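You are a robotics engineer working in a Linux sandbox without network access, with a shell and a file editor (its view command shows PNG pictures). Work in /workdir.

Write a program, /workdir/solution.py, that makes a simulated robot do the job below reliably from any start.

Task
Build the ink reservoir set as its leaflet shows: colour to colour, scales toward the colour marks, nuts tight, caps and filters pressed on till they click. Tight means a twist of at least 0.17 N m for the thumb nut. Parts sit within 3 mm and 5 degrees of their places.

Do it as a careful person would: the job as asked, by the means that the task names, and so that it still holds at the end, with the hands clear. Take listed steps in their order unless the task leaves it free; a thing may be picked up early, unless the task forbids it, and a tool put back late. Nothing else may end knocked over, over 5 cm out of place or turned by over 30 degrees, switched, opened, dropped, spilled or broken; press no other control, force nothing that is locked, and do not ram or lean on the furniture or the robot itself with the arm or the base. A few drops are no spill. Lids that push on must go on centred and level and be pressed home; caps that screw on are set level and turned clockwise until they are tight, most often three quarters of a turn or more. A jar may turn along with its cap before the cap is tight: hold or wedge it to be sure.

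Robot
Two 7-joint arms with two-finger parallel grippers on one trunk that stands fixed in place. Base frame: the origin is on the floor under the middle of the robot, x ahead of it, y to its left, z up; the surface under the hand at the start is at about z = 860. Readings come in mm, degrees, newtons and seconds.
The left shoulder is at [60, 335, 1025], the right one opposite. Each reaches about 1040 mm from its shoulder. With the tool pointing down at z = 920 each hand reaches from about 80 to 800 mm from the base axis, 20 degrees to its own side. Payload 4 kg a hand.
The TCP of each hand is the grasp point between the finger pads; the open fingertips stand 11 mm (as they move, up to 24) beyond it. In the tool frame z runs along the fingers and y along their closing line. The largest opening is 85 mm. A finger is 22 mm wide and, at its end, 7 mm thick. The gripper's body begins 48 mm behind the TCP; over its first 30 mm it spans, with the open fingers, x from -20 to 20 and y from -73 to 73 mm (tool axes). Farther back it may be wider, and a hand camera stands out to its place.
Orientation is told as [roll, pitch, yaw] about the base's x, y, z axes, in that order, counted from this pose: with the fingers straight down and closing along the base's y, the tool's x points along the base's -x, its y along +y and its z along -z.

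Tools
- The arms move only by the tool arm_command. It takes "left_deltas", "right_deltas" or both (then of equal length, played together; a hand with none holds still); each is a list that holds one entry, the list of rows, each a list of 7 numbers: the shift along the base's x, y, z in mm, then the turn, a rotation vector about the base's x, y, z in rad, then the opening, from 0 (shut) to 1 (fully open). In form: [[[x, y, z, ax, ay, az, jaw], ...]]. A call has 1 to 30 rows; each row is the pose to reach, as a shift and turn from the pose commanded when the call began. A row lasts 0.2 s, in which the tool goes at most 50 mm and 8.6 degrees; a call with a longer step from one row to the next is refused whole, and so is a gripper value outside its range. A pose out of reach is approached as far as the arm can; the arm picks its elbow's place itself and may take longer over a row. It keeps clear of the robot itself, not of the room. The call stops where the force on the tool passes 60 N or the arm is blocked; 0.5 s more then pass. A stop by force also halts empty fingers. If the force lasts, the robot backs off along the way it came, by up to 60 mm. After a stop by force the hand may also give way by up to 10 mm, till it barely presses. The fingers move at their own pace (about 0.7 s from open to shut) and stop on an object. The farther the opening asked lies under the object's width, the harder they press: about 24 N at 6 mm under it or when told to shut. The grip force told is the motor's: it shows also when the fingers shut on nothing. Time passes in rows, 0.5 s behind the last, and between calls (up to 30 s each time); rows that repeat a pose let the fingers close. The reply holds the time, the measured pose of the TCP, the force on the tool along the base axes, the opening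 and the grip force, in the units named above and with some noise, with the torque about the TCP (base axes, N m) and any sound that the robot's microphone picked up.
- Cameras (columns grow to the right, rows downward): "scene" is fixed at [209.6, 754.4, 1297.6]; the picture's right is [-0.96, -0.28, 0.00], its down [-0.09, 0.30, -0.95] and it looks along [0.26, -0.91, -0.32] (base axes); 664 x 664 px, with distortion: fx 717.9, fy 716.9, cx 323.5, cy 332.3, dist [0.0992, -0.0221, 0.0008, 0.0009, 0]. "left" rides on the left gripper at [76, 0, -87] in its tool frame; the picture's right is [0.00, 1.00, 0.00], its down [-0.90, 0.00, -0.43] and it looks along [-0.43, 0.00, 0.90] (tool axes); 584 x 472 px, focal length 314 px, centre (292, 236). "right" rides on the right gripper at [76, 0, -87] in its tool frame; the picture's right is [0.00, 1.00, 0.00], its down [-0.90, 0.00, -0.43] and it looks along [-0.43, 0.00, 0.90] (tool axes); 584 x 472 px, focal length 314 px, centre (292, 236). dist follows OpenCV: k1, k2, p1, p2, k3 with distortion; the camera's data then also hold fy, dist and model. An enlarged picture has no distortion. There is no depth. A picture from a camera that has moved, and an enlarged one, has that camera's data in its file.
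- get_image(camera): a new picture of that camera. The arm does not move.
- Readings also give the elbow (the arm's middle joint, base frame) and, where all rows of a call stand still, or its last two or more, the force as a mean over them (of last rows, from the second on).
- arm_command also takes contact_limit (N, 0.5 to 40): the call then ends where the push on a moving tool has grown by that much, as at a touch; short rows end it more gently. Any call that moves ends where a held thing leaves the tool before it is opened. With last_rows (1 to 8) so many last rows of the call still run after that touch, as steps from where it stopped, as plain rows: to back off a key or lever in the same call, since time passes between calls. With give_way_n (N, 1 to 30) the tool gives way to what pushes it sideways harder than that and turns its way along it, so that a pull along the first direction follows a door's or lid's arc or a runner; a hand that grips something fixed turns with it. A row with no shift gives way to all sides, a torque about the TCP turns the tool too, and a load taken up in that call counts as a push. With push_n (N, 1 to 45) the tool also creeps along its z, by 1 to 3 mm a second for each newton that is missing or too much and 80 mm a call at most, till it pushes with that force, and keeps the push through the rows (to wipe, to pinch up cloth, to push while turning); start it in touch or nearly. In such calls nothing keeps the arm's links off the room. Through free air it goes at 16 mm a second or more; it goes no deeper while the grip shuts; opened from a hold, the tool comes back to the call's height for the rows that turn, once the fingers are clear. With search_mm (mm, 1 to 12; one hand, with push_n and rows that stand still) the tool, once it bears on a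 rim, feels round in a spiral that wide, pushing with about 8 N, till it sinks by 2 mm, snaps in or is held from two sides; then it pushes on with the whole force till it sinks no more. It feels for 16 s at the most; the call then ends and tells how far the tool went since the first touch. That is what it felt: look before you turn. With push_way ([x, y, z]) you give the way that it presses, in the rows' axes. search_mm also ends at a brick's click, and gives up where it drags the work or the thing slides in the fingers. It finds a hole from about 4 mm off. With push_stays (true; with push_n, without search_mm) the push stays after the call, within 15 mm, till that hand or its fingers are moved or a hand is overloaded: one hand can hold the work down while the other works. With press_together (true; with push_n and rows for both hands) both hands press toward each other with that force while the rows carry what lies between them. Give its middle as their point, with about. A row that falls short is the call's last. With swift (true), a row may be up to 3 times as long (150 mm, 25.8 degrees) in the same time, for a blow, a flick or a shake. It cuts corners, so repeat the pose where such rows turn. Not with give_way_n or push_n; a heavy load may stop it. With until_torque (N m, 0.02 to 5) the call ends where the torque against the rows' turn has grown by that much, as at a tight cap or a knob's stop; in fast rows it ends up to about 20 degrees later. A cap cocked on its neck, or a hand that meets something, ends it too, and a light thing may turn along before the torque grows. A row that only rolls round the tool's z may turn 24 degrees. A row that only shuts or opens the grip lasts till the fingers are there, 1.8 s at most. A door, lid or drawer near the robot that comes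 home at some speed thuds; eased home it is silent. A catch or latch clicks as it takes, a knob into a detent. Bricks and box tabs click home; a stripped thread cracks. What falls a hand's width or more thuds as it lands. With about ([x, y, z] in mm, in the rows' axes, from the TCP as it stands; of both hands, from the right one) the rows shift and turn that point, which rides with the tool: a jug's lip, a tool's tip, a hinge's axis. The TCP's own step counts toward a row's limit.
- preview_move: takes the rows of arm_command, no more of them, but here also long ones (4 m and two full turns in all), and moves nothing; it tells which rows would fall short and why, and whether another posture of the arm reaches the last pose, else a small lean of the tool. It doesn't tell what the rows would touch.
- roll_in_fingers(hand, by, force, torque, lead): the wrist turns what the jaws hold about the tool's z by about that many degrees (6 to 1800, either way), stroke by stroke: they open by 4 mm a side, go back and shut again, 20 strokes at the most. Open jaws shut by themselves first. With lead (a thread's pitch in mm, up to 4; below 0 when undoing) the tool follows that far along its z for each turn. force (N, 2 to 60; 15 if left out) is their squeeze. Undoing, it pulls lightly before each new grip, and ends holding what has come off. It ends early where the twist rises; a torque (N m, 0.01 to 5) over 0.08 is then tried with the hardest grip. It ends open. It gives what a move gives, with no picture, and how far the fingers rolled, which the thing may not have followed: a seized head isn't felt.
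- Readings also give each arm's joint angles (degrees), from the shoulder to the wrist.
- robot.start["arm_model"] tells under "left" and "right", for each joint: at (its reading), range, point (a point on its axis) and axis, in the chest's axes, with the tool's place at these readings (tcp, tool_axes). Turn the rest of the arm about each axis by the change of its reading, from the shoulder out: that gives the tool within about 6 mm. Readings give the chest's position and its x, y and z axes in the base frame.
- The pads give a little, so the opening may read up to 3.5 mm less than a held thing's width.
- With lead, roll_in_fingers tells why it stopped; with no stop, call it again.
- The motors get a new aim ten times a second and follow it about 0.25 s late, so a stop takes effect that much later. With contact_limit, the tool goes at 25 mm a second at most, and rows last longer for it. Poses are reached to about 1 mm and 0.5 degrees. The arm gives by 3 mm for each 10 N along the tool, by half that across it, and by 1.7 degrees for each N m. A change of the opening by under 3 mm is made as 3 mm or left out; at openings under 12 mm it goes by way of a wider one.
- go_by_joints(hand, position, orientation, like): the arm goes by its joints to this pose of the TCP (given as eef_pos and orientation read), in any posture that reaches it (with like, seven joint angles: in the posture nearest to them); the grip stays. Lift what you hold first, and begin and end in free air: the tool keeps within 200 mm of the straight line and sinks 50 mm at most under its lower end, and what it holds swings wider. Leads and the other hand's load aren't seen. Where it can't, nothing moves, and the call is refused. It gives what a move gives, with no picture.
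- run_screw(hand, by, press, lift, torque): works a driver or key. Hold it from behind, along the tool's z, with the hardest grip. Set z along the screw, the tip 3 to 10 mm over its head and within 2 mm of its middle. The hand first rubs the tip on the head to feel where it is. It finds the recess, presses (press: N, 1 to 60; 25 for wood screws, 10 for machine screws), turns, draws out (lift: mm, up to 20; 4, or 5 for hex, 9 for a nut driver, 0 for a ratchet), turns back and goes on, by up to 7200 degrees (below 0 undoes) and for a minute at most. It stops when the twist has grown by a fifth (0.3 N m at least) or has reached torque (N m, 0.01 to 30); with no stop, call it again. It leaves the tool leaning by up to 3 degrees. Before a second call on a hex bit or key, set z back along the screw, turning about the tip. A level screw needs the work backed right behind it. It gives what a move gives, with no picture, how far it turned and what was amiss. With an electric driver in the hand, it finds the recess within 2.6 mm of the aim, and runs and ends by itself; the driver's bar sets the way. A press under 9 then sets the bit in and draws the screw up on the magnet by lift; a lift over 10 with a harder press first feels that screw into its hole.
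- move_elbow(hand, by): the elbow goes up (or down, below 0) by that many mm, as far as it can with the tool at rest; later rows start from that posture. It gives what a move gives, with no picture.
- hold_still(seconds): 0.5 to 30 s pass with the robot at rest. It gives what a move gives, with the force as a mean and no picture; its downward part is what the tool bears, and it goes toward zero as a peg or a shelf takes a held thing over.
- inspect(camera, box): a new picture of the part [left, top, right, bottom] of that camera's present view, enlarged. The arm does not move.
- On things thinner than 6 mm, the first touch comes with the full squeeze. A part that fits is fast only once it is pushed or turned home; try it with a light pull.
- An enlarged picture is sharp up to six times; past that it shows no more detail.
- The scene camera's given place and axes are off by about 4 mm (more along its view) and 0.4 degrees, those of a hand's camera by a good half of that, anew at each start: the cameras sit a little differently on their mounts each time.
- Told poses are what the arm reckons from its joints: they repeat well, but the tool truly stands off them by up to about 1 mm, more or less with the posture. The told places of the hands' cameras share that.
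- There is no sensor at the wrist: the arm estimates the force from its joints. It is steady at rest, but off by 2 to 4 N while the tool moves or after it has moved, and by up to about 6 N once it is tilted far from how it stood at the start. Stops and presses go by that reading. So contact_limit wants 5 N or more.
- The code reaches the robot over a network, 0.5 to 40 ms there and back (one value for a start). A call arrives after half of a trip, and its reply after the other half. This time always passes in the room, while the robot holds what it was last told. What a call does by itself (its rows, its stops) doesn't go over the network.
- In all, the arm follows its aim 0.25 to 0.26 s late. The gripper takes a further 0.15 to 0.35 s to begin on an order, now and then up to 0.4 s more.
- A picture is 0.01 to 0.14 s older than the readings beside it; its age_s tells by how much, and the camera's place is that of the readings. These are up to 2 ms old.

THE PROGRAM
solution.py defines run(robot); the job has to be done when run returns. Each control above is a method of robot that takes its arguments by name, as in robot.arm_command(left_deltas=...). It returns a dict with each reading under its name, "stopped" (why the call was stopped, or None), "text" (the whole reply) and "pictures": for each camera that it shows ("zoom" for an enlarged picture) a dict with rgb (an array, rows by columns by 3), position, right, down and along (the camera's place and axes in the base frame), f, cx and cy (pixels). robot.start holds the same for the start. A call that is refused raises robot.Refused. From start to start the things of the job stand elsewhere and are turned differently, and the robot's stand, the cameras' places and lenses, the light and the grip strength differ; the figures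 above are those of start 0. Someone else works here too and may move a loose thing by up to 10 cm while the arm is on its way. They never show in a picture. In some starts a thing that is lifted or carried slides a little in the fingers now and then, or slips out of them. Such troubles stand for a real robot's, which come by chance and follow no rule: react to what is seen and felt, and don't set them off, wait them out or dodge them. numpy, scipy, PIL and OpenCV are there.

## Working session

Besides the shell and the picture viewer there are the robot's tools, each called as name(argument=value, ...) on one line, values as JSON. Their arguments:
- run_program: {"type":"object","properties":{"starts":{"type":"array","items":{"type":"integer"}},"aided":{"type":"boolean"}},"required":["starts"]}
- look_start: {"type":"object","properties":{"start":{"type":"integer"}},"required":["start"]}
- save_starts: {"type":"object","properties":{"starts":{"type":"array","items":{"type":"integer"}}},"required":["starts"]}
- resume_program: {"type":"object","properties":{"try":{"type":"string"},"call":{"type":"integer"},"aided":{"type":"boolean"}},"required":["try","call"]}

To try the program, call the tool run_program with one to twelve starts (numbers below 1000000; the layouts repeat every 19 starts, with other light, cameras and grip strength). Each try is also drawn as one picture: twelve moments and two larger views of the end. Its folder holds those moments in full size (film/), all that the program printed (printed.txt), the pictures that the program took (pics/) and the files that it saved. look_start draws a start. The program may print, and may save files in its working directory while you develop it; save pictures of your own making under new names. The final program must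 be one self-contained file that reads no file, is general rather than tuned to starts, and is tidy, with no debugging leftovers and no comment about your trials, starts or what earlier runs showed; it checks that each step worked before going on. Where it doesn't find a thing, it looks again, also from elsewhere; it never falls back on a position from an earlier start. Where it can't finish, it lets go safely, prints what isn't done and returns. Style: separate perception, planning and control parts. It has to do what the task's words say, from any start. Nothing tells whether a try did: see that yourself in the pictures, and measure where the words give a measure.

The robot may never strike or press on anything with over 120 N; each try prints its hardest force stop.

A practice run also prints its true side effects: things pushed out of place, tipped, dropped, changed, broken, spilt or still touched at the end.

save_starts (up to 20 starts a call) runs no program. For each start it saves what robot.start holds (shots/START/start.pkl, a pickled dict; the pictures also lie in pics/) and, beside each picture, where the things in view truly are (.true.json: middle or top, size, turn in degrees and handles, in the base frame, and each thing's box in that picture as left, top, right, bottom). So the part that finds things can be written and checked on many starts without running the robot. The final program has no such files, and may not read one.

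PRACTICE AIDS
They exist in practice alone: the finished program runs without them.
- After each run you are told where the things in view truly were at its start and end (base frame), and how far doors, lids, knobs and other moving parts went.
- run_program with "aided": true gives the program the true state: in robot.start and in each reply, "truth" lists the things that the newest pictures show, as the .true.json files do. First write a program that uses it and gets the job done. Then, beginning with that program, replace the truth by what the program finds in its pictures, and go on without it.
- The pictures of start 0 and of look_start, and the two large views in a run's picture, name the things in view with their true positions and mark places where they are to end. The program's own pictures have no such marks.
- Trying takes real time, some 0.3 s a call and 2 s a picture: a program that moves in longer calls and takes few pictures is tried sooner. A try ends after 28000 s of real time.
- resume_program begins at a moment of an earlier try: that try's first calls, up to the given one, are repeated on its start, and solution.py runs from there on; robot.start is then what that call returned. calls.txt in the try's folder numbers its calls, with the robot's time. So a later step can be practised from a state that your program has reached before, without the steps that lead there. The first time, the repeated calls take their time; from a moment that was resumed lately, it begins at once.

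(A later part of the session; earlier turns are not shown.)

```bash
cd /workdir; wc -l src/*.py; cat src/70_job.py
```

```text
    15 src/00_head.py
   220 src/10_geometry.py
   192 src/20_kit.py
   111 src/25_world.py
   163 src/30_vision.py
   392 src/35_finding.py
   446 src/40_planning.py
   180 src/50_control.py
   269 src/60_bench.py
   448 src/70_job.py
  2436 total
# ======================================================================================
# The job: handling the parts, and the leaflet's steps
# ======================================================================================

class Handler(Bench):
    """Takes parts, carries them and sets them down."""

    def __init__(self, robot):
        super().__init__(robot)
        self.attempts = Counter()
        self.first_grip = None      # how the held part sat at first, and the opening that it gave

    def plan(self, part, places, ways=transfers):
        """A cheap transfer of the part to one of the places that has routes, or None.

        After failures it tries other grips, and makes do with less and less room.
        """
        failures, found = max(self.attempts[part] - 2, 0), []
        scenery = self.world.scenery(without=[part])
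        plans = (islice(ways(part, places, scenery, self.arm.side, slack), 12)
                 for slack in sorted({0.0, min(0.5 * failures, 2.5)}))
        for plan in chain.from_iterable(plans):
            grip = plan.grip
            over_pick = shifted(plan.pick, clearing(part, grip, plan.pick))
            over_place = shifted(plan.place, UP * hover_height(part.kind))
            if (self.route(grip.side, self.arms[grip.side].pose, over_pick, grip.coming)
                    and self.route(grip.side, plan.pick, over_place, grip.width, part, grip.held)):
                found.append(plan)
            if len(found) > failures % 4:
                break
        return found[-1] if found else None

    def approach(self, part, plan):
        """Goes over the part and looks at it; returns the grip's pose, or None if the plan no longer suits."""
        arm, grip, before = self.use(plan.grip.side), plan.grip, part.pose
        over = shifted(plan.pick, clearing(part, grip, plan.pick))
        hidden = view_cost(over, moved(before, UP * part.kind.size[2]), self.world.things(without=[part])) > 1
        if hidden and self.stand_to_see(part.middle, [arm.side], distance=190) and not self.stays(part):
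            return None
        arm.set_fingers(min(arm.opening, grip.coming))
        self.travel(arm, over)
        arm.set_fingers(grip.coming)
        arm.wait()
        if not hidden and not self.stays(part):
            return None
        pick = displacement(part.kind, before, part.pose) @ plan.pick
        fits = pick_cost(part, grip, pick, self.world.scenery(without=[part]), slack=0.7) is not None
        return pick if fits else None

    def stays(self, part):
        """Looks at the part and around it; returns whether it is still about where it was."""
        before = part.pose
        self.check(part)
        self.look_around(known=part)
        return part.pose is not None and difference(part.kind, before, part.pose) < 5

    def take(self, part, grip, pick):
        """Comes straight in on the part and shuts the fingers on it."""
        arm, way_out = self.arm, clearing(part, grip, pick)
        arm.settle(shifted(pick, way_out))
        left = arm.feel(pick[:3, 3], -unit(way_out), 10)
        if left > 1.5:
            arm.draw_back(way_out - left * unit(way_out))
            raise Trouble(f"the fingers met something beside the {part}")
        arm.set_fingers(0.0 if grip.rough else part.kind.squeeze)
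        arm.wait()
        part.forget()
        if not (arm.gripping and (-16 if grip.rough else -4.5) < arm.width - grip.width < 2.5):
            arm.set_fingers(max(grip.coming, arm.width + 4))
            arm.draw_back(way_out)
            raise Trouble(f"the fingers did not get the {part} right")
        part.grip = grip
        self.see_held(part, lifted=False)

    def see_held(self, part, lifted=True):
        """Notes how the part now sits in the fingers. A small one that has slid far is better taken anew."""
        arm, kind = self.arm, part.kind
        if not arm.gripping:
            raise Trouble(f"the {part} has slipped out of the fingers")
        if part.grip.rough:
            return
        middle = moved(arm.pose @ part.grip.held, UP * kind.size[2] / 2)
        view = arm.picture(middle, 0.5 * max(kind.size) + 14).among(self.world.things().near(middle, 200))
        sighting = fit_held(view, part, arm.pose, arm.width, lifted)
        if sighting.score > LIKELY:
            part.grip = part.grip._replace(held=sighting.pose)
        now = part.grip._replace(width=arm.width)
        first = self.first_grip = self.first_grip if lifted else now
        slid = kind.round and self.attempts[part] < 4 and difference(kind, first.held, now.held) > 2.8
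        if slid or abs(now.width - first.width) > kind.give:
            part.grip, self.first_grip = part.grip._replace(width=max(arm.width, part.grip.width)), now
            raise Trouble(f"the {part} has shifted in the fingers")

    def carry(self, part, places, plan=None):
        """Carries the held part to just over one of the places, minding slips; returns its pose when placed."""
        arm = self.arm
        held, place = (plan.grip.held, plan.place) if plan else (None, None)
        for _ in range(6):
            if held is None or difference(part.kind, held, part.grip.held) > 2.5:
                choice = best_place(part, part.grip, places, self.world.scenery(), slack=1.2)
                if choice is None:
                    raise Trouble(f"the {part} cannot be set down as it is held")
                held, place = part.grip.held, choice[1]
            over = shifted(place, UP * hover_height(part.kind))
            route = self.route(arm.side, arm.pose, over, part.grip.width, part, part.grip.held)
            if route is None:
                raise Trouble(f"there is no way to carry the {part}")
            for waypoint in route:
                arm.follow([waypoint], 26)
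                self.see_held(part)
                if difference(part.kind, held, part.grip.held) > 2.5:
                    break
            else:
                return place @ held
        raise Trouble(f"the {part} keeps sliding in the fingers")

    def let_go(self, part):
        """Opens the fingers and rises; the part stays where it is."""
        arm, grip = self.arm, part.grip._replace(endwise=False)
        part.forget()
        part.pose = arm.pose @ grip.held
        self.last_seen[part] = part.middle
        arm.set_fingers(grip.leaving)
        arm.draw_back(clearing(part, grip, arm.pose))
        arm.wait()

    def table_places(self, part):
        return resting_places(part, self.world.spare_spots(), self.world.scenery(without=[part]))

    def put_down(self, part, plan=None):
        """Sets the held part down on the table."""
        place = self.carry(part, self.table_places(part), plan) @ inverse(part.grip.held)
        self.arm.settle(shifted(place, UP * hover_height(part.kind)))
        self.arm.lower(place[2, 3] - 0.5, 6)
        self.let_go(part)
        self.check(part)

    def set_aside(self, part):
        """Moves a loose part to a free spot, nearer to upright if it is not; returns whether there was a way."""
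        plan = self.plan(part, self.table_places(part))
        if plan is None and part.kind.round:
            plan = self.plan(part, self.table_places(part), rough_transfers)
        pick = self.approach(part, plan) if plan else None
        if pick is not None:
            self.take(part, plan.grip, pick)
            self.put_down(part, plan)
        return plan is not None

    def free(self, part):
        """Makes a part that cannot go straight to its seat easier to take."""
        neighbours = [(other.shape.at(other.pose).distance(part.middle[None])[0], index, other)
                      for index, other in enumerate(self.world.loose()) if other is not part]
        for other in [part] + [other for gap, _, other in sorted(neighbours) if gap < max(part.kind.size) + 60]:
            if self.set_aside(other):
                return
        self.look_again(part)
        raise Trouble(f"there is no way to take the {part}")

    def look_again(self, part):
        """Looks at a part from elsewhere, and forgets it unless two views agree on it."""
        if self.stand_to_see(part.middle, avoid=[view.eye for view in part.views], distance=220):
            if self.check(part) and len(part.views) < 2:
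                part.forget()
            self.look_around()

    def leave(self, part):
        """Sets the held part down on whatever lies straight under it."""
        foot = np.concatenate(part.shape.at(self.arm.pose @ part.grip.held).corners())[:, 2].min()
        self.arm.lower(self.arm.pose[2, 3] - foot + self.world.levels().min(), 6)
        self.let_go(part)
        self.check(part)

    def recover(self):
        """Frees the hand after a step that failed."""
        arm = self.arm
        self.reset_stalled()
        for part, release in product(self.world.parts, (self.put_down, self.put_down, self.leave)):
            for _ in range(2 if part.grip else 0):
                arm.wait()
            if part.grip and not arm.gripping:
                part.forget()
                self.last_seen[part] = np.r_[arm.pose[:2, 3], self.world.carrier[2, 3]]
            elif part.grip:
                try:
                    release(part)
                except Trouble as trouble:
                    print(f"Still holding the {part}: {trouble}.")


class Builder(Handler):
    """Goes through the leaflet."""

    ATTEMPTS = 30

    def candidates(self, kind, slot):
        """The parts that may go to this slot; if one is there already, that one alone."""
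        parts = [part for part in self.world.of_kind(kind) if part.paint == slot or part.paint not in INKS]
        return [part for part in parts if part.slot == slot] or [part for part in parts if not part.fitted]

    def undone(self):
        """For each stage in turn, its kind and the slots still to be done."""
        stages = [(kind, [slot for slot in slots if not any(part.fast for part in self.candidates(kind, slot))])
                  for kind, slots in STAGES]
        return [(kind, slots) for kind, slots in stages if slots]

    def build(self):
        while self.undone():
            kind, slots = self.undone()[0]
            self.attempts[kind] += 1
            if self.attempts[kind] > self.ATTEMPTS:
                raise Trouble(f"a {kind.name} will not go to its place")
            try:
                self.recover()
                if not self.clear_ahead(kind):
                    self.advance(kind, slots)
            except Trouble as trouble:
                print(f"Trying again: {trouble}.")

    def clear_ahead(self, kind):
        """Moves a later part that lies on the set, or that the reservoirs would wall in; returns whether there was one."""
        scenery = self.world.finished().scenery()
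        for part in self.world.loose():
            if part.kind is not kind and self.attempts[part] < 7 and (
                    self.world.lies_on_set(part.middle) or (kind is RESERVOIR and not is_handy(part, scenery))):
                self.attempts[part] += 1
                self.free(part)
                return True
        return False

    def choose(self, kind, slots):
        """The part and slot to do next, with the transfer if there is one."""
        def pairs():
            return [(part, slot) for slot in slots for part in self.candidates(kind, slot) if part.pose is not None]

        if not pairs():
            self.seek(max(self.candidates(kind, slots[0]), key=lambda part: part in self.last_seen))
        if not pairs():
            raise Trouble(f"a {kind.name} is not to be found")
        for part, slot in pairs():
            if self.sits(part, slot) or self.is_cocked(part, slot):
                return part, slot, None
        options, astray = [], [pair for pair in pairs() if self.world.lies_on_set(pair[0].middle)]
        for part, slot in sorted(astray or pairs(), key=lambda pair: self.attempts[pair[0]]):
            if all(part is not tried for _, tried, _, _ in options):
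                places = seat_places(kind, self.world.seat(kind, slot))
                plan = self.plan(part, places) if lean(part.pose) < 40 else None
                options.append(((plan.cost if plan else 1e3) + 3 * self.attempts[part], part, slot, plan))
                if options[-1][0] < (6 if kind.round else 1.5):
                    break
        return min(options, key=lambda option: option[0])[1:]

    def advance(self, kind, slots):
        """Fits one more part of this kind, or clears the way for that."""
        part, slot, plan = self.choose(kind, slots)
        cocked = self.is_cocked(part, slot)
        self.attempts[part] += 1
        self.last_seen[part] = part.middle
        if not (cocked or self.sits(part, slot)):
            if plan is None:
                return self.free(part)
            if kind is RESERVOIR and self.attempts[part] % 3 == 0:
                self.confirm(*self.candidates(SEAL, slot), slot)
            pick = self.approach(part, plan)
            if pick is None:
                return
            self.take(part, plan.grip, pick)
            self.insert(part, slot, plan)
        part.slot = slot
        if kind is NUT:
            self.tighten(part)
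        elif cocked or (kind.clicks and not part.fast):
            self.press(part)
        part.fast = True

    def sits(self, part, slot):
        """Whether the part is on its seat, home or not."""
        error = inverse(self.world.seat(part.kind, slot)) @ part.pose
        play = THREAD if part.kind is NUT else 0
        error[2, 3] -= np.clip(error[2, 3], -play, 0)
        return difference(part.kind, np.eye(4), error) < 3

    def is_cocked(self, part, slot):
        """Whether the part is a seal that has caught on its spigot, so that a press may still take it home."""
        offset = moved(inverse(self.world.seat(part.kind, slot)), part.middle)
        return (part.kind is SEAL and self.attempts[part] % 4 < 3 and not self.sits(part, slot)
                and np.hypot(*offset[:2]) < 4.5 and lean(part.pose) < 35)

    def align(self, part, slot):
        """Looks at what the part goes on; returns the motion by which that lies off its noted place."""
        arm, world = self.arm, self.world
        seat = world.seat(part.kind, slot)
        owner = world.reservoir(slot) if part.kind in (CAP, FILTER) else None
        shape, pose = (owner.shape, owner.pose) if owner else (carrier_shape(), world.carrier)
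        others = world.things(without=[owner or "carrier"]) + part.shape.at(arm.pose @ part.grip.held)
        view = arm.picture(moved(seat, UP * part.kind.entry), 45 if owner or part.kind is NUT else 75).among(others)
        fit = fit_shape([view], shape, pose, (1.5, 1.5, 0.1, 0, 0, 0.1))
        if fit.support < 0.25:
            return np.eye(4)
        if owner:
            owner.pose = fit.pose
        else:
            world.move_carrier(fit.pose)
        return fit.pose @ inverse(pose)

    def insert(self, part, slot, plan):
        """Carries the held part to its seat, sets it on and lets go."""
        arm, kind = self.arm, part.kind
        for last_try in (False, False, True):
            goal = self.carry(part, seat_places(kind, self.world.seat(kind, slot)), plan)
            place = self.align(part, slot) @ goal @ inverse(part.grip.held)
            plan = plan._replace(grip=part.grip, place=place)
            arm.settle(shifted(place, UP * (kind.entry + 4)))
            level = place[2, 3]
            clicked = kind.clicks and self.click_on(kind, level)
            if clicked or (last_try and -2 < arm.pose[2, 3] - level < 4 if kind.clicks else self.set_on(kind, level)):
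                self.let_go(part)
                part.fast = clicked
                return self.confirm(part, slot)
            arm.rise(level + hover_height(kind) - arm.pose[2, 3])
            arm.wait()
            self.see_held(part)
        raise Trouble(f"the {part} does not go on")

    def set_on(self, kind, level):
        """Lowers the held part, feeling round if it catches; returns whether the tool got down to this level."""
        self.arm.lower(level - (3.5 if kind is RESERVOIR else 0.5), min(kind.push, 10))
        if self.arm.pose[2, 3] > level + (1.5 if kind is SEAL else 2.5):
            self.arm.push(kind.push, search=2 if kind is NUT else 3)
        return self.arm.pose[2, 3] < level + 2.5

    def click_on(self, kind, level):
        """Lowers the held part and pushes it home, feeling round if need be; returns whether it clicked."""
        arm, clicks = self.arm, self.arm.clicks
        arm.lower(level - 0.5, 10)
        for force, search in ((kind.push, None), (kind.push, 4), (kind.push + 3, None)):
            if arm.clicks == clicks and (search or -3 < arm.pose[2, 3] - level < 4.8):
                arm.push(force, 2, search)
        return arm.clicks > clicks

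    def confirm(self, part, slot, sunk=0.0):
        """Checks by eye that the part is on its seat, or `sunk` millimetres down its thread."""
        seat, eyes = self.world.seat(part.kind, slot) @ frame(-UP * sunk), []
        expected = displacement(part.kind, part.pose, seat) @ part.pose if part.pose is not None else seat
        for _ in range(3):
            part.pose = expected
            sighting = see_seated(self.close_look(part), part)
            if sighting.score > SURE:
                part.pose = sighting.pose
                if self.sits(part, slot):
                    return
            eyes.append(self.arm.eye)
            self.stand_to_see(moved(seat, UP * part.kind.size[2]), avoid=eyes, distance=200)
        self.last_seen[part], part.slot, part.fast = part.middle, None, False
        self.check(part)
        raise Trouble(f"the {part} is not on its seat")

    def press(self, part):
        """Presses a part home with the shut fingertips."""
        scenery, seat, options = self.world.scenery(without=[part]), self.world.seat(part.kind, part.slot), []
        for cost, grip in pressing_grips(part.kind):
            choice = best_place(part, grip, seat_places(part.kind, seat), scenery)
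            options += [(cost + choice[0] + (grip.side != self.arm.side), grip.side, choice[1])] if choice else []
        if not options:
            raise Trouble(f"the {part} cannot be pressed")
        _, side, pose = min(options, key=lambda option: option[0])
        arm = self.use(side)
        arm.set_fingers(0.0)
        self.travel(arm, shifted(pose, UP * 20))
        arm.settle(shifted(pose, UP * 14))
        touched = arm.lower(pose[2, 3] - 4, 8) > 0.5
        for share in (0.4, 0.7, 1) if touched else ():
            arm.push(share * FIRM_PUSH, 1.6)
        arm.rise(25)
        arm.set_fingers(part.kind.size[0] + 9)
        self.confirm(part, part.slot)
        if not touched:
            raise Trouble(f"the fingertips missed the {part}")

    def tighten(self, nut):
        """Runs a nut down its stud stroke by stroke, and on until it holds against the hardest grip."""
        home = self.world.seat(NUT, nut.slot) @ frame(-UP * THREAD)
        strokes = screw_strokes(home, self.world.scenery(without=[nut]), self.arm.side)
        if not strokes:
            raise Trouble("a nut cannot be reached")
        stroke = strokes[0]
        self.surround(nut, stroke)
        needed = 360 * (max(nut.pose[2, 3] - home[2, 3], 0) / PITCH + 1.2)
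        for turned in np.arange(0, needed + 720, stroke.arc):
            resisted = self.turn(nut, stroke, home[2, 3], testing=turned >= needed - stroke.arc)
            if resisted:
                break
            self.arm.twist(nut.pose[:3, 3], stroke.arc)
        self.arm.rise(22)
        self.arm.wait()
        self.confirm(nut, nut.slot, THREAD)
        if not resisted:
            raise Trouble("a nut does not come tight")

    def surround(self, nut, stroke):
        """Brings the open fingers down round a nut that sits on its stud."""
        arm = self.use(stroke.side)
        arm.set_fingers(STROKE_OPENING)
        self.travel(arm, shifted(stroke.start(nut), UP * 22))
        arm.wait()
        sighting = see_seated(self.close_look(nut), nut)
        if sighting.score > LIKELY:
            nut.pose = frame([*sighting.pose[:2, 3], nut.pose[2, 3]])
        arm.settle(shifted(stroke.start(nut), UP * 20))
        if arm.lower(stroke.start(nut)[2, 3], 10) > 1.5:
            raise Trouble("the fingers met something beside a nut")

    def turn(self, nut, stroke, floor, testing):
        """One stroke on the nut, ending with open fingers; if `testing`, tells whether it felt tight."""
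        arm, centre = self.arm, nut.pose[:3, 3]
        sink = np.clip(centre[2] - floor, 0, PITCH * stroke.arc / 360)
        arm.settle(stroke.start(nut))
        try:
            arm.set_fingers(0.0)
            if abs(arm.width - NUT.size[0]) > 2.5:
                raise Trouble("the fingers did not get a nut right")
            left = arm.twist(centre, -stroke.arc, sink, TIGHT_TWIST if testing else None)
            if left:
                arm.twist(centre, left)
        finally:
            arm.set_fingers(STROKE_OPENING)
        nut.pose = shifted(nut.pose, -UP * sink)
        return bool(left)

    def finish(self):
        """Lets go of whatever is held and draws the hands back from the set."""
        self.recover()
        for arm in sorted(self.arms.values(), key=lambda arm: arm is not self.arm):
            try:
                self.travel(arm, tool_pose((410, 230 * SIDES[arm.side], 1150), 0))
            except Trouble as trouble:
                print(f"Could not withdraw: {trouble}.")


def run(robot):
    builder = Builder(robot)
    try:
        builder.get_to_know()
        builder.build()
    except Trouble as trouble:
        print(f"Giving up: {trouble}.")
    builder.finish()
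    for kind, slots in builder.undone():
        print(f"Not done: {len(slots)} x {kind.name}.")
```

```bash
cd /workdir; cat src/50_control.py; cat src/60_bench.py
```

```text
# ======================================================================================
# Control: one arm with its fingers and its camera
# ======================================================================================

class Trouble(Exception):
    """A step did not go as planned."""


class Arm:
    def __init__(self, robot, side):
        self.robot, self.side = robot, side
        self.opening = FULL_OPENING
        self.mount = np.eye(4)          # the camera's error on its mount
        self.bias = np.zeros(3)         # brings this arm's camera into line with the other's
        self.offsets = []               # how far the camera's told place has lain from where the readings put it
        self.gains = np.ones(3, np.float32)
        self.clicks = 0
        self.stalled = True             # its joints may not be set as the planning expects
        self._read(robot.start)

    @property
    def correction(self):
        """What is added to a reading of the tool's place."""
        return self.bias + (np.median(self.offsets, 0) if self.offsets else 0)

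    @property
    def eye(self):
        return moved(self.pose, CAMERA_MOUNT[:3, 3])

    @property
    def gripping(self):
        """Whether something keeps the fingers from the opening asked."""
        return self.width > self.opening + 0.6

    def _read(self, reply):
        turn = Rotation.from_euler("xyz", reply[f"{self.side}_orientation"], degrees=True)
        self.reading = frame(reply[f"{self.side}_eef_pos"]) @ nudge(np.r_[0, 0, 0, turn.as_rotvec(degrees=True)]) @ DOWN
        self.pose = shifted(self.reading, self.correction)
        self.width, self.joints = reply[f"{self.side}_grip_width"], reply[f"{self.side}_joint angles"]
        heard = [line for line in reply["text"].splitlines() if line.startswith("heard")]
        self.clicks += any("snap" in line or "click" in line for line in heard)

    def _command(self, steps, **options):
        """Runs rows of shifts and rotation vectors; returns why they were stopped, if they were."""
        rows = [[*map(float, step), self.opening / FULL_OPENING] for step in steps]
        try:
            reply = self.robot.arm_command(**{f"{self.side}_deltas": [rows]}, **options)
        except self.robot.Refused as refusal:
            raise Trouble(f"the {self.side} arm refused a move: {refusal}") from refusal
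        self._read(reply)
        return reply["stopped"]

    @staticmethod
    def _step(start, end):
        return np.r_[end[:3, 3] - start[:3, 3], Rotation.from_matrix(end[:3, :3] @ start[:3, :3].T).as_rotvec()]

    def error(self, goal):
        """Millimetres and degrees between the tool and this pose."""
        step = self._step(self.pose, goal)
        return np.linalg.norm(step[:3]), np.degrees(np.linalg.norm(step[3:]))

    def _move(self, steps):
        stopped = self._command(steps)
        if stopped:
            raise Trouble(f"the {self.side} arm was {stopped}")

    def follow(self, waypoints, pace=38.0):
        """Goes through the waypoints (as `coordinates` gives them), coming to rest at each."""
        for goal in waypoints:
            count = np.inf
            while count > 24:
                start = coordinates(self.side, self.pose)
                way = goal - start
                count = int(max(np.linalg.norm(way[:3]) / pace, np.abs(way[3:]).sum() / 7.5)) + 1
                poses = [pose_at(start + way * i / count) for i in range(1, (count if count <= 24 else 18) + 1)]
                self._move([self._step(self.pose, pose) for pose in poses])
                if max(self.error(poses[-1])) > 5:
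                    self.settle(poses[-1])

    def go_by_joints(self, goal, like):
        """Goes through free air to the goal, in the posture nearest to these angles."""
        turn = Rotation.from_matrix((goal @ DOWN)[:3, :3]).as_euler("xyz", degrees=True)
        try:
            self._read(self.robot.go_by_joints(hand=self.side, position=(goal[:3, 3] - self.correction).tolist(),
                                               orientation=turn.tolist(), like=like))
        except self.robot.Refused as refusal:
            print(f"The {self.side} arm stays as it is: {refusal}")
        self.stalled = max(self.error(goal)) > 10

    def settle(self, goal, tolerance=0.45):
        """Closes in on a nearby pose in free air."""
        for _ in range(3):
            distance, angle = self.error(goal)
            if distance < tolerance and angle < 0.8 * tolerance:
                return
            count = int(max(distance / 15, angle / 5)) + 1
            if count > 12:
                break
            step = self._step(self.pose, goal)
            self._move([step * min(i / count, 1) for i in range(1, count + 2)])
        if max(self.error(goal)) > 3:
            self.stalled = True
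            raise Trouble(f"the {self.side} arm does not reach its place")

    @staticmethod
    def _line(shift, count):
        return [np.r_[shift * i / count, 0, 0, 0] for i in range(1, count + 1)]

    def draw_back(self, shift):
        """Shifts the tool, in more than one call if a push has left the arm's aim well beyond it."""
        goal, way = self.pose[:3, 3] + shift, unit(shift)
        for _ in range(4):
            left = (goal - self.pose[:3, 3]) @ way
            if left > 1.5:
                self._move(self._line(way * left, int(left / 12) + 1))

    def rise(self, height):
        self.draw_back(UP * max(height, 0))

    def feel(self, goal, way, limit):
        """Goes along `way` as far as this point or to a touch of `limit` newtons; returns the distance left."""
        left = (goal - self.pose[:3, 3]) @ way
        for attempt in range(4):
            stopped = self._command(self._line(way * left, int(np.clip(left / 2.5, 2, 30))), contact_limit=limit)
            before, left = left, (goal - self.pose[:3, 3]) @ way
            if not stopped or left < 2.5 or (attempt and before - left < 1):
                break
        return left

    def lower(self, level, limit):
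        return self.feel(UP * level, -UP, limit)

    def push(self, force, seconds=1.2, search=None):
        """Presses straight down, feeling round for the hole if `search` gives a width."""
        options = {"search_mm": search} if search else {}
        self._command([np.zeros(6)] * int(seconds / 0.2), push_n=force, push_way=[0, 0, -1], **options)

    def twist(self, centre, angle, sink=0.0, torque=None):
        """Turns about the vertical through `centre` (clockwise below 0); returns the angle left if `torque` stops it."""
        count = int(abs(angle) / 8) + 1
        poses = [frame(centre - UP * sink * share, angle * share) @ frame(-centre) @ self.pose
                 for share in np.arange(1, count + 1) / count]
        steps = [self._step(self.pose, pose) for pose in poses]
        if torque is None:
            self._move(steps)
        elif self._command(steps, until_torque=torque):
            return np.sign(angle) * self.error(poses[-1])[1]
        return 0.0

    def wait(self):
        """Lets the tool and the fingers come to rest; a stop halts the fingers, so they are told again."""
        for _ in range(3):
            if not self._command([np.zeros(6)]):
                break

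    def set_fingers(self, opening):
        if opening != self.opening:
            self.opening = opening
            self.wait()

    def picture(self, point=None, radius=None):
        """The camera's whole view, or an enlargement that spans `radius` millimetres round the point."""
        if point is None:
            reply = self.robot.get_image(camera=self.side)
        else:
            whole = View(np.zeros((*CAMERA_SIZE[::-1], 0)), self.pose @ CAMERA_MOUNT @ self.mount,
                         CAMERA_FOCAL, CAMERA_SIZE / 2)
            half = CAMERA_SIZE / 2 * np.clip(radius * whole.scale(point) / (CAMERA_SIZE[1] / 2), 1 / 6, 1)
            middle = np.clip(whole.project(point), half, CAMERA_SIZE - half)
            reply = self.robot.inspect(camera=self.side, box=[int(round(v)) for v in (*middle - half, *middle + half)])
        return self.view(reply["pictures"][self.side if point is None else "zoom"])

    def view(self, picture):
        self.offsets.append(picture["position"] - moved(self.reading, CAMERA_MOUNT[:3, 3]))
        camera = frame(picture["position"] + self.bias)
        camera[:3, :3] = Rotation.from_matrix(np.transpose([picture[k] for k in ("right", "down", "along")])).as_matrix()
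        image = cv2.GaussianBlur(picture["rgb"].astype(np.float32), (0, 0), 0.7) * self.gains
        fingers = finger_shape(int(round(max(self.width, 0)))).at(camera @ inverse(CAMERA_MOUNT))
        return View(image, camera @ self.mount, picture["f"], (picture["cx"] - 0.5, picture["cy"] - 0.5), fingers)

# ======================================================================================
# Control: both arms at the bench, and looking about
# ======================================================================================

PARKED_POSES = {side: tool_pose((440, 520 * sign, 1080), 110 * sign) for side, sign in SIDES.items()}
PARKED_JOINTS = [-28, 16, 0, 82, 0, 82, 96]
FREE_AIR = 1050.0


class Bench:
    """Moves the arms safely and keeps the picture of the world up to date."""

    def __init__(self, robot):
        self.arms = {side: Arm(robot, side) for side in SIDES}
        self.arm = self.arms["right"]
        self.last_seen = {}
        self.unseen = np.zeros((0, 3))      # points on the bench that a search has still to see
        self.world = World(frame((600, 0, TABLE_HEIGHT - TABLE_TOP)))

    # ---- moving ----

    def route(self, side, start, goal, opening, part=None, held=None):
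        """A way for the hand, empty or holding the part; None if there is none."""
        load = (cloud(part.shape.at(held), 6),) if part else ()
        router = Router(side, start, hand_clouds(int(max(opening, 0))) + load, self.world.scenery(without=[part]))
        return router.route(goal, stay_high=not part)

    def travel(self, arm, goal):
        part = next((part for part in self.world.parts if part.grip and part.grip.side == arm.side), None)
        route = self.route(arm.side, arm.pose, goal, arm.width, part, part and part.grip.held)
        if route is None:
            raise Trouble(f"there is no way for the {arm.side} hand")
        arm.follow(route)

    def park(self, side):
        arm = self.arms[side]
        if max(arm.error(PARKED_POSES[side])) > 12:
            self.travel(arm, PARKED_POSES[side])
            if np.abs(np.subtract(arm.joints, PARKED_JOINTS)).max() > 55:
                arm.go_by_joints(PARKED_POSES[side], PARKED_JOINTS)

    def reset_stalled(self):
        """Takes each stalled arm up into free air, and from there by its joints to its parking place."""
        for side, arm in list(self.arms.items()) * 2:
            x, _, z = arm.pose[:3, 3]
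            if arm.stalled and (z < FREE_AIR or x > 600):
                try:
                    self.travel(arm, shifted(arm.pose, [min(480 - x, 0), 0, max(FREE_AIR + 40 - z, 0)]))
                except Trouble as trouble:
                    print(f"Could not draw back: {trouble}.")
            if arm.stalled and arm.pose[2, 3] > FREE_AIR:
                arm.go_by_joints(PARKED_POSES[side], PARKED_JOINTS)

    def use(self, side):
        """The arm of this side, with the other one out of its way."""
        self.park("left" if side == "right" else "right")
        self.arm = self.arms[side]
        return self.arm

    def sides_for(self, point):
        return sorted(SIDES, key=lambda side: -SIDES[side] * point[1] - 120 * (side == self.arm.side))

    def stand_to_see(self, point, sides=None, **wishes):
        """Brings a camera to where it sees the point; returns its arm, or None."""
        for side in sides or self.sides_for(point):
            arm = self.arms[side]
            for pose in islice(viewpoints(side, point, self.world.scenery(), **wishes), 4):
                route = self.route(side, arm.pose, pose, arm.width)
                if route is None:
                    continue
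                try:
                    self.use(side).follow(route)
                except Trouble as trouble:
                    print(f"Looking from elsewhere: {trouble}.")
                    self.reset_stalled()
                    continue
                arm.set_fingers(FULL_OPENING)
                arm.wait()
                return arm
        return None

    # ---- getting to know the carrier and the cameras ----

    def find_carrier(self):
        best = best_of(*(find_carrier(arm.picture()) for arm in self.arms.values()))
        self.reset_stalled()
        for x, y in product((600, 500, 700), (0, -120, 120)):
            if best.score <= LIKELY and self.stand_to_see(np.array([x, y, TABLE_HEIGHT]), distance=330):
                best = best_of(best, find_carrier(self.arm.picture()))
        if best.score <= LIKELY:
            raise Trouble("the carrier is not to be found")
        self.world = World(best.pose)

    def calibrate(self, side):
        """Finds the camera's place on its mount and its colour cast; returns the carrier's pose as it sees it."""
        sign, carrier, fits = SIDES[side], self.world.carrier, []
        point = moved(carrier, (0, 25 * sign, 10))
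        for yaw in (0, 90, 180, 265):
            if self.stand_to_see(point, [side], yaws=sign * (yaw + np.array([0, 15, -15, 30])), distance=235):
                fit = refit_carrier(self.arm.picture(point, 95), carrier)
                fits += [fit] if fit.support > 0.3 else []
        if len(fits) < 2:
            raise Trouble(f"the {side} camera does not see the carrier well")
        self.arm.gains = grey_gains(fits)
        self.arm.mount, carrier = calibrate_mount(fits)
        return carrier

    def read_marks(self):
        """Notes which ink belongs in which bay."""
        votes, eyes, carrier = 0, [], self.world.carrier
        for side in self.sides_for(carrier[:3, 3]) * 2:
            yaws = SIDES[side] * np.array([0, 15, 30, 330])
            if self.stand_to_see(moved(carrier, (-60, 0, 0)), [side], yaws=yaws, avoid=eyes):
                eyes.append(self.arm.eye)
                votes = votes + read_marks(self.arm.picture(moved(carrier, (-30, 0, 8)), 90), carrier)
                bays, inks = linear_sum_assignment(-votes)
                if np.sort(votes[bays, inks])[1] > 0.4:
                    self.world.bays = {INKS[ink]: BAYS[bay] for bay, ink in zip(bays, inks)}
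                    return
        raise Trouble("the colour marks cannot be read")

    def get_to_know(self):
        self.find_carrier()
        self.world = World(self.calibrate("left"))
        self.arms["right"].bias = (self.world.carrier - self.calibrate("right"))[:3, 3] * [1, 1, 0]
        self.arm.wait()
        self.read_marks()
        self.survey()

    # ---- keeping track of the parts ----

    def close_look(self, part):
        view = self.arm.picture(part.middle, 0.6 * max(part.kind.size) + 20)
        return look_at(view, part, part.middle, self.world)

    def check(self, part, strict=True):
        """Looks closely at a loose part. One that does not show is forgotten, if `strict` or if seen only once."""
        look = self.close_look(part)
        earlier = [Look(view, part.middle, look.grain) for view in part.views
                   if angle_between(view.eye - part.middle, look.view.eye - part.middle) > 12]
        for looks in ([[look, *earlier[:2]]] if earlier else []) + [[look]]:
            sighting = track(looks, part, self.world)
            if sighting.score > (SURE if len(looks) > 1 or not strict else LIKELY):
                part.pose, part.views = sighting.pose, tuple(look.view for look in looks)
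                return True
        if strict or len(part.views) < 2:
            part.forget()
        return False

    def worth_a_look(self, part, view):
        """Whether this view would tell more of a loose part than those before."""
        distance = np.linalg.norm(view.eye - part.middle)
        if distance > 380 or not view.contains(part.middle, 35) or not is_exposed(view, part, self.world):
            return False
        nearest = min((np.linalg.norm(old.eye - part.middle) for old in part.views), default=1e3)
        angles = [angle_between(old.eye - part.middle, view.eye - part.middle) for old in part.views]
        return distance < 0.6 * nearest or (len(angles) == 1 and angles[0] > 20)

    def look_around(self, threshold=SURE, margin=100, known=None):
        """From where the hand stands, notices loose parts that have moved and finds missing ones."""
        world, view = self.world, self.arm.picture()
        look = Look(view, view.on_level(view.centre, world.carrier[2, 3]), 0.1)
        for part in [part for part in world.loose() if part is not known]:
            absent = looks_absent(look, part, world)
            if absent or self.worth_a_look(part, view):
                self.check(part, strict=absent)
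        for large, paints in product((True, False), PAINT_GROUPS):
            tried = []
            for point in unexplained(look, world, paints, large, margin):
                wanted = [part for part in world.missing() if part.kind is not BAR and (part.kind is RESERVOIR) == large
                          and (part.paint in paints or (part.kind is FILTER and "white" in paints))]
                if not wanted or len(tried) > 5:
                    break
                if all(np.linalg.norm(point - other) > 20 for other in tried) and world.things().distance(point[None]) > -1:
                    tried.append(point)
                    self.identify(point, wanted, large, threshold)
        self.unseen = self.unseen[~in_plain_sight(view, self.unseen, world)]

    def identify(self, point, wanted, large, threshold):
        """Looks closely at a blob and notes the wanted part that it turns out to be."""
        view, found = self.arm.picture(point, 85 if large else 36), []
        distinct = {(part.kind, part.paint): part for part in wanted}.values()
        looks = {part: [look_at(view, part, point, self.world)] for part in distinct}
        for usual in (True, False):
            found += [(locate(looks[part], part, view.project(point), 30 if large else 13, self.world, usual), part)
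                      for part in distinct]
            sighting, part = max(found, key=lambda entry: entry[0].rank)
            if sighting.score > (SURE if large else 0.7):
                break
        sighting = settled(looks[part], part, sighting, self.world)
        if sighting.score > threshold:
            part.pose, part.views = sighting.pose, (looks[part][0].view,)

    def search(self, part, view, points, reach, usual, threshold=SURE):
        """Tries the part's shape about each of these points; returns whether it was found."""
        looks = [look_at(view, part, np.mean(points, 0), self.world)]
        best = best_of(*(locate(looks, part, view.project(point), reach, self.world, usual) for point in points))
        if best.score > threshold:
            part.pose, part.views = settled(looks, part, best, self.world).pose, (looks[0].view,)
        return best.score > threshold

    def find_bar(self, bar):
        rests, eyes = moved(self.world.tray, (BAR_RESTS_X, 0, BAR_RESTS_TOP + 4)), []
        around = [rests + [x, y, 0] for x, y in product((0, -50, 50, -100, 100, 150), (0, -50, 50, -100, 100))]
        for points, usual in (([rests], True), (around, True), (around, False)):
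            if self.stand_to_see(rests, distance=280 if len(points) == 1 else 340, avoid=eyes):
                eyes.append(self.arm.eye)
                view = self.arm.picture(rests, 130) if len(points) == 1 else self.arm.picture()
                if self.search(bar, view, points, 32, usual):
                    return

    def comb(self, part, near, eyes, threshold):
        """Searches on the set and in the shelf's shadow, where a small part's colour may not stand out."""
        world = self.world
        height = BAR_TOP if all(reservoir.fitted for reservoir in world.of_kind(RESERVOIR)) else 6
        middles = [moved(world.carrier, (0, y, height)) for y in (*BAYS, *(y for _, y in POSTS))]
        shadow = moved(world.tray, [(180, y, TABLE_TOP + 7) for y in range(-400, 401, 50)])
        middles += [middle for middle in shadow if np.linalg.norm(middle - near) < 130]
        for middle in sorted(middles, key=lambda point: np.linalg.norm(point - near)):
            used = eyes.setdefault(middle.tobytes(), [])
            if self.stand_to_see(middle, distance=200, avoid=used):
                used.append(self.arm.eye)
                view = self.arm.picture(middle, 50)
                points = [middle + [x, y, 0] for x, y in product((-22, 0, 22), (-13, 13))]
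                if any(self.search(part, view, points, 14, usual, threshold) for usual in (True, False)):
                    return

    def look_at_spot(self, point, eyes, threshold=SURE, margin=130):
        """Looks around at the point, from a place that is not among the `eyes` used for it before."""
        used = [eye for spot, eye in eyes if np.linalg.norm(spot - point) < 60]
        if self.stand_to_see(point, avoid=used):
            eyes.append((point, self.arm.eye))
            self.look_around(threshold, margin)
        self.unseen = self.unseen[np.linalg.norm(self.unseen - point, axis=1) > 30]

    def look_over(self, near, eyes, done, threshold=SURE):
        """Looks at what is still unseen, wide stretches and those about `near` first, until `done()`."""
        while len(self.unseen) and not done():
            worth = 1 + 10 * np.exp(-(np.linalg.norm(self.unseen - near, axis=1) / 150) ** 2)
            closeness = np.exp(-(np.linalg.norm(self.unseen[:, None] - self.unseen, axis=-1) / 80) ** 2)
            self.look_at_spot(self.unseen[np.argmax(closeness @ worth)], eyes, threshold)

    def survey(self):
        """Looks over the tray, and then into the corners if parts are missing."""
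        world, eyes = self.world, []
        self.find_bar(*world.of_kind(BAR))
        for x, y in ((-120, -200), (20, -200), (-140, 0), (20, 0), (-120, 190), (20, 190)):
            self.look_at_spot(moved(world.tray, (x, y, 0)), eyes, margin=20)
        self.unseen = world.patches()
        self.look_over(world.tray[:3, 3], eyes, lambda: all(part.kind is BAR for part in world.missing()))

    def seek(self, part):
        """Looks for a missing part, first where it was last seen, then everywhere and less and less choosily."""
        if part.kind is BAR:
            return self.find_bar(part)
        near, eyes, combed = self.last_seen.get(part, self.world.carrier[:3, 3]), [], {}
        alike = [other for other in self.world.missing() if (other.kind, other.paint) == (part.kind, part.paint)]

        def found():
            return any(other.pose is not None for other in alike)

        for threshold in (SURE, 0.5, 0.45, 0.4):
            self.unseen = self.world.patches()
            for _ in range(2):
                if not found():
                    self.look_at_spot(near, eyes, threshold)
            self.look_over(near, eyes, found, threshold)
            if not found() and part.kind is not RESERVOIR:
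                self.comb(part, near, combed, threshold)
```

```bash
cd /workdir; cat dev/lg.sh; grep -n "PRINT\|STOP\|heard" runs/043_start75/log.txt | cut -c1-220
```

```text
#!/bin/bash
# lg.sh run [from [to]] : condensed log
f=/workdir/runs/$(printf %03d ${1%.*})_start${1#*.}/log.txt
awk -v a=${2:-0} -v b=${3:-99999} '($1>=a && $1<=b) || $1 !~ /^[0-9]+$/' $f | grep -Ev "(identify|check|fit_held|see_seated) .*->" --color=never > /tmp/_a; 
awk -v a=${2:-0} -v b=${3:-99999} '($1>=a && $1<=b) || $1 !~ /^[0-9]+$/' $f | awk '!/(identify|check|fit_held|see_seated|align|calibrate) / || /BAD|S0\.[0-4]|False None/' | sed -E 's/^ *([0-9]+) +[0-9]+ +/\1 /; s/held\[[^]]*\]\^//; s/\.0([],^ ])/\1/g; s/, /,/g' | cut -c1-170
152: 383  684      STOP stopped in row 5 (right hand): it sank and bears again, or is held from two sides
186: 531  970        STOP stopped in row 3 (left hand): the torque grew by the amount asked
219: 690 1262        STOP stopped in row 2 (right hand): the torque grew by the amount asked
233: 722 1331      TXT heard: snap
234: 722 1331      STOP stopped in row 10 (right hand): it sank and bears again, or is held from two sides
240: 739 1354  PRINT Trying again: the blue filler cap is not on its seat.
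248: 744 1391  PRINT Trying again: there is no way to take the blue filler cap.
256: 750 1434  PRINT Trying again: there is no way to take the blue filler cap.
267: 766 1492          STOP stopped in row 22 (right hand): the force on the tool passed its limit at 67 N (the readings are from after the stop)
268: 766 1492  PRINT Trying again: the right arm was stopped in row 22 (right hand): the force on the tool passed its limit at 67 N (the readings are from after the stop); the commanded pose is now the measured one.
270: 769 1495    TXT heard: pop
271: 769 1495    STOP stopped in row 5 (right hand): the force on the tool passed its limit at 73 N (the readings are from after the stop)
272: 769 1495  PRINT Still holding the blue filler cap: the right arm was stopped in row 5 (right hand): the force on the tool passed its limit at 73 N (the readings are from after the stop); the commanded pose is now th
274: 772 1498    TXT heard: snap
275: 772 1498    STOP stopped in row 3 (right hand): the force on the tool passed its limit at 72 N (the readings are from after the stop)
276: 772 1498  PRINT Still holding the blue filler cap: the right arm was stopped in row 3 (right hand): the force on the tool passed its limit at 72 N (the readings are from after the stop); the commanded pose is now th
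282: 784 1527    TXT heard: pop
283: 784 1527    STOP stopped in row 3 (right hand): the force on the tool passed its limit at 70 N (the readings are from after the stop)
284: 784 1527  PRINT Trying again: the right arm was stopped in row 3 (right hand): the force on the tool passed its limit at 70 N (the readings are from after the stop); the commanded pose is now the measured one.
298: 815 1589      STOP stopped in row 10 (right hand): it sank and bears again, or is held from two sides
307: 831 1614      STOP stopped in row 10 (right hand): it sank and bears again, or is held from two sides
316: 846 1631      STOP stopped in row 10 (right hand): it sank and bears again, or is held from two sides
319: 849 1634  PRINT Trying again: the yellow filler cap does not go on.
341: 899 1727  PRINT Trying again: the black filler cap has shifted in the fingers.
361: 939 1793      STOP stopped in row 10 (right hand): it sank and bears again, or is held from two sides
370: 955 1810      STOP stopped in row 10 (right hand): it sank and bears again, or is held from two sides
379: 971 1828      STOP stopped in row 10 (right hand): it sank and bears again, or is held from two sides
382: 974 1831  PRINT Trying again: the yellow filler cap does not go on.
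405:1021 1910  PRINT Trying again: the black filler cap has shifted in the fingers.
```

```bash
cd /workdir; sed -n 222,290p runs/043_start75/log.txt | cut -c1-200; cat dev/v.py | head -40
```

```text
 695 1270  > advance filler cap
 695 1270    plan black filler cap -> T7.1 right held[-2.0, 0.0, 30.5]^18.0 pick[408, -366, 890, -285, 18, 0] place[581, 26, 972, -181, 18, 0]  (44.3s)
 695 1270    plan blue filler cap -> T4.4 right held[-3.0, 0.0, 27.8]^0.0 pick[402, -174, 888, 0, 0, 0] place[585, -22, 971, -1, 0, 0]  (7.7s)
 702 1304    check blue filler cap -> True [405.8, -174.5, 860.1]^0.0 n2  #162 
 707 1311    feel [402.8, -174.5, 887.9] [-0.0, -0.0, -1.0] 10 -> -0.5 at[402.7, -174.2, 887.4]^0.3 w30.5 F0.7 T0.25 
 710 1313    fit_held blue filler cap -> S0.69 [-3.5, -0.3, 27.8]^0.0  w20.7 #164 
 712 1314    fit_held blue filler cap -> S0.73 [-3.5, -0.4, 28.0]^0.0  w20.7 #165 
 714 1317    fit_held blue filler cap -> S0.74 [-3.5, -0.1, 27.5]^0.1  w20.7 #166 
 716 1318    fit_held blue filler cap -> S0.73 [-3.5, -0.3, 28.2]^0.1  w20.7 #167 
 717 1318    align blue filler cap blue -> [0.6, 0.9, 0.0]^0.0  
 721 1324    feel [0.0, 0.0, 970.8] [-0.0, -0.0, -1.0] 10 -> 7.9 at[584.6, -20.5, 978.7]^0.1 w20.7 F1.5 T-0.01 (4.7s)
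 722 1331      TXT heard: snap
 722 1331      STOP stopped in row 10 (right hand): it sank and bears again, or is held from two sides
 722 1331    push 17 2 4 -> None at[585.6, -25.3, 969.1]^0.6 w20.7 F0.7 T0.04 (12.7s)
 726 1334    see_seated blue filler cap -> S0.74 [588.7, -25.5, 943.1]^0.1  #169 
 733 1346    see_seated blue filler cap -> S0.85 [588.4, -25.2, 942.9]^0.1  #170 
 736 1351    see_seated blue filler cap -> S0.75 [588.4, -25.3, 943.1]^0.1  #171 
 739 1354    check blue filler cap -> True [588.1, -25.0, 943.1]^0.1 n1  #172 
 739 1354  PRINT Trying again: the blue filler cap is not on its seat.
 739 1354  > advance filler cap
 739 1354    plan blue filler cap -> None  (74.6s)
 739 1354    > free blue filler cap
 739 1354      > set_aside blue filler cap
 739 1354        plan blue filler cap -> None  (46.8s)
 739 1354        plan blue filler cap -> None  (8.5s)
 743 1391      check blue filler cap -> True [588.4, -25.2, 943.1]^0.1 n2  #173 (5.2s)
 744 1391  PRINT Trying again: there is no way to take the blue filler cap.
 744 1391  > advance filler cap
 744 1391    plan blue filler cap -> None  (76.4s)
 744 1391    > free blue filler cap
 744 1391      > set_aside blue filler cap
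 744 1391        plan blue filler cap -> None  (166.5s)
 744 1391        plan blue filler cap -> None  (12.2s)
 749 1434      check blue filler cap -> True [588.5, -25.2, 943.1]^0.1 n3  #175 (6.0s)
 750 1434  PRINT Trying again: there is no way to take the blue filler cap.
 750 1434  > advance filler cap
 750 1434    plan blue filler cap -> None  (201.8s)
 750 1434    > free blue filler cap
 750 1434      > set_aside blue filler cap
 750 1434        plan blue filler cap -> T10.7 right held[-1.4, -0.0, 32.2]^10.0 pick[584, -26, 975, -165, 10, 0] place[359, 41, 892, 0, 10, 0]  (131.3s)
 755 1474        check blue filler cap -> True [588.5, -25.0, 943.1]^0.1 n3  #177 (8.8s)
 760 1483        feel [584.4, -26.0, 975.0] [-0.0, -0.0, -1.0] 10 -> -0.6 at[584.8, -26.2, 974.4]^9.9 w28.0 F0.5 T-0.09 
 763 1485        fit_held blue filler cap -> S0.74 [-1.9, -0.0, 32.1]^10.0  w20.7 #179 
 763 1485        > put_down blue filler cap T10.7 right held[-1.4, -0.0, 32.2]^10.0 pick[584, -26, 975, -165, 10, 0] place[359, 41, 892, 0, 10, 0]
 765 1487          fit_held blue filler cap -> S0.72 [-2.6, -0.1, 32.0]^13.6  w20.7 #180 
 766 1492          STOP stopped in row 22 (right hand): the force on the tool passed its limit at 67 N (the readings are from after the stop)
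 766 1492  PRINT Trying again: the right arm was stopped in row 22 (right hand): the force on the tool passed its limit at 67 N (the readings are from after the stop); the commanded pose is now the me
 768 1493  > put_down blue filler cap
 769 1495    TXT heard: pop
 769 1495    STOP stopped in row 5 (right hand): the force on the tool passed its limit at 73 N (the readings are from after the stop)
 769 1495  PRINT Still holding the blue filler cap: the right arm was stopped in row 5 (right hand): the force on the tool passed its limit at 73 N (the readings are from after the stop); the commande
 771 1496  > put_down blue filler cap
 772 1498    TXT heard: snap
 772 1498    STOP stopped in row 3 (right hand): the force on the tool passed its limit at 72 N (the readings are from after the stop)
 772 1498  PRINT Still holding the blue filler cap: the right arm was stopped in row 3 (right hand): the force on the tool passed its limit at 72 N (the readings are from after the stop); the commande
 776 1501  feel [0.0, 0.0, 893.1] [-0.0, -0.0, -1.0] 6 -> 82.4 at[391.9, 35.4, 975.5]^9.2 w20.7 F-5.0 T-0.03 (4.4s)
 781 1505  check blue filler cap -> False None n0  #181 
 781 1505  > advance filler cap
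 781 1505    plan black filler cap -> T7.1 right held[-2.0, 0.0, 30.5]^18.0 pick[408, -366, 890, -285, 18, 0] place[581, 26, 972, -181, 18, 0]  (13.2s)
 781 1505    plan pink filler cap -> T4.5 right held[-3.6, 0.0, 27.7]^10.0 pick[618, -247, 894, -30, 10, 0] place[589, -74, 971, 1, 10, 0]  (6.9s)
 784 1527    TXT heard: pop
 784 1527    STOP stopped in row 3 (right hand): the force on the tool passed its limit at 70 N (the readings are from after the stop)
 784 1527  PRINT Trying again: the right arm was stopped in row 3 (right hand): the force on the tool passed its limit at 70 N (the readings are from after the stop); the commanded pose is now the mea
 784 1527  > advance filler cap
 784 1527    plan black filler cap -> T7.1 right held[-2.0, 0.0, 30.5]^18.0 pick[408, -366, 890, -285, 18, 0] place[581, 26, 972, -181, 18, 0]  (10.9s)
 784 1527    plan yellow filler cap -> T4.7 right held[3.0, 0.0, 27.8]^0.0 pick[544, -334, 894, -270, 0, 0] place[586, -124, 971, -180, 0, 0]  (6.0s)
 794 1557    check yellow filler cap -> True [544.0, -336.5, 866.1]^0.0 n3  #182 
 796 1557    check black vent filter -> True [467.0, -328.8, 866.1]^0.0 n1  #184 
 799 1565    feel [544.0, -333.5, 893.9] [-0.0, -0.0, -1.0] 10 -> -0.4 at[544.1, -332.9, 893.5]^0.3 w30.0 F1.6 T0.22 
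# v.py run cols scale [o] idx...   (o: overlay the world model)
import sys; sys.path.insert(0,'/workdir/dev')
from lib import *
L=recs(sys.argv[1]); a=sys.argv[4:]; over='o' in a; ims=[]
if over: S=load('40')
for i in [int(x) for x in a if x!='o']:
    r=L[i]; im=r['image'][:,:,::-1].copy()
    if over:
        W=recworld(S,r); v=recview(S,r); sh=W.things()
        for p in W.parts:
            if p.grip: sh=sh+p.shape.at(r['tool']@p.grip.held)
        draw(S,v,sh,im=im,spacing=2.)
    cv2.putText(im,str(i),(5,40),0,1.3,(0,255,255),3); ims.append(im)
sheet(ims,'/tmp/a.png',int(sys.argv[2]),float(sys.argv[3]))
```

```bash
cd /workdir; sed -n 1,222p runs/043_start75/log.txt | grep -n "align\|see_seated\|calibr\|carrier" | cut -c1-150 | head -70; python3 dev/v.py 43.75 3 0.7 o 167 168 169 170 171 172
```

```text
1:  16   32  calibrate left -> [604.7, -49.3, 871.0]^0.0  (23.7s)
2:  29   56  calibrate right -> [603.0, -49.4, 871.0]^0.0  (28.1s)
54: 138  260    align port seal black -> [-0.3, -0.5, -0.0]^0.0  
56: 146  268    see_seated port seal -> S0.92 [604.4, 25.7, 871.1]^0.0  #72 
65: 167  297    align port seal blue -> [0.1, 0.1, 0.0]^0.0  
67: 175  305    see_seated port seal -> S0.92 [604.8, -24.5, 871.2]^0.0  #80 
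77: 197  359    align port seal pink -> [0.4, 0.8, 0.0]^0.0  
79: 204  366    see_seated port seal -> S0.86 [605.0, -74.1, 871.2]^0.0  #88 
88: 225  414    align port seal yellow -> [-0.3, -0.0, -0.1]^0.0  
90: 232  422    see_seated port seal -> S0.92 [604.5, -124.9, 871.2]^0.0  #96 
99: 254  458    align black reservoir black -> [-0.5, -0.8, -0.0]^0.0  
101: 263  468    see_seated black reservoir -> S0.78 [604.1, 25.1, 870.4]^0.1  #104 
113: 286  536    align blue reservoir blue -> [0.0, 0.0, 0.0]^0.0  
115: 294  546    see_seated blue reservoir -> S0.76 [604.1, -23.6, 871.0]^0.1  #113 
125: 314  580    align yellow reservoir yellow -> [-0.0, 0.4, 0.1]^0.0  
127: 322  590    see_seated yellow reservoir -> S0.85 [605.2, -124.9, 870.7]^0.2  #121 
136: 341  626    align pink reservoir pink -> [0.0, 0.0, 0.0]^0.0  
138: 350  638    see_seated pink reservoir -> S0.82 [604.2, -74.9, 870.7]^0.1  #129 
150: 377  671    align strap bar 0 -> [0.3, -0.8, -0.0]^0.0  
154: 387  687    see_seated strap bar -> S0.81 [609.0, -48.1, 943.1]^0.0  #140 
164: 406  714    align thumb nut 0 -> [0.4, 1.6, 0.0]^0.0  
166: 414  722    see_seated thumb nut -> S0.84 [608.8, 66.7, 957.2]^0.0  #149 
168: 420  734      see_seated thumb nut -> S0.85 [608.3, 66.4, 957.5]^0.0  #150 
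188: 536  978      see_seated thumb nut -> S0.76 [608.5, 66.8, 951.3]^0.0  #151 
197: 559 1006    align thumb nut 1 -> [-0.2, 1.1, 0.0]^0.0  
199: 566 1012    see_seated thumb nut -> S0.77 [608.9, -165.1, 957.4]^0.0  #159 
201: 572 1022      see_seated thumb nut -> S0.85 [608.3, -165.1, 957.5]^0.0  #160 
221: 695 1270      see_seated thumb nut -> S0.81 [608.6, -165.6, 951.3]^0.0  #161 
```

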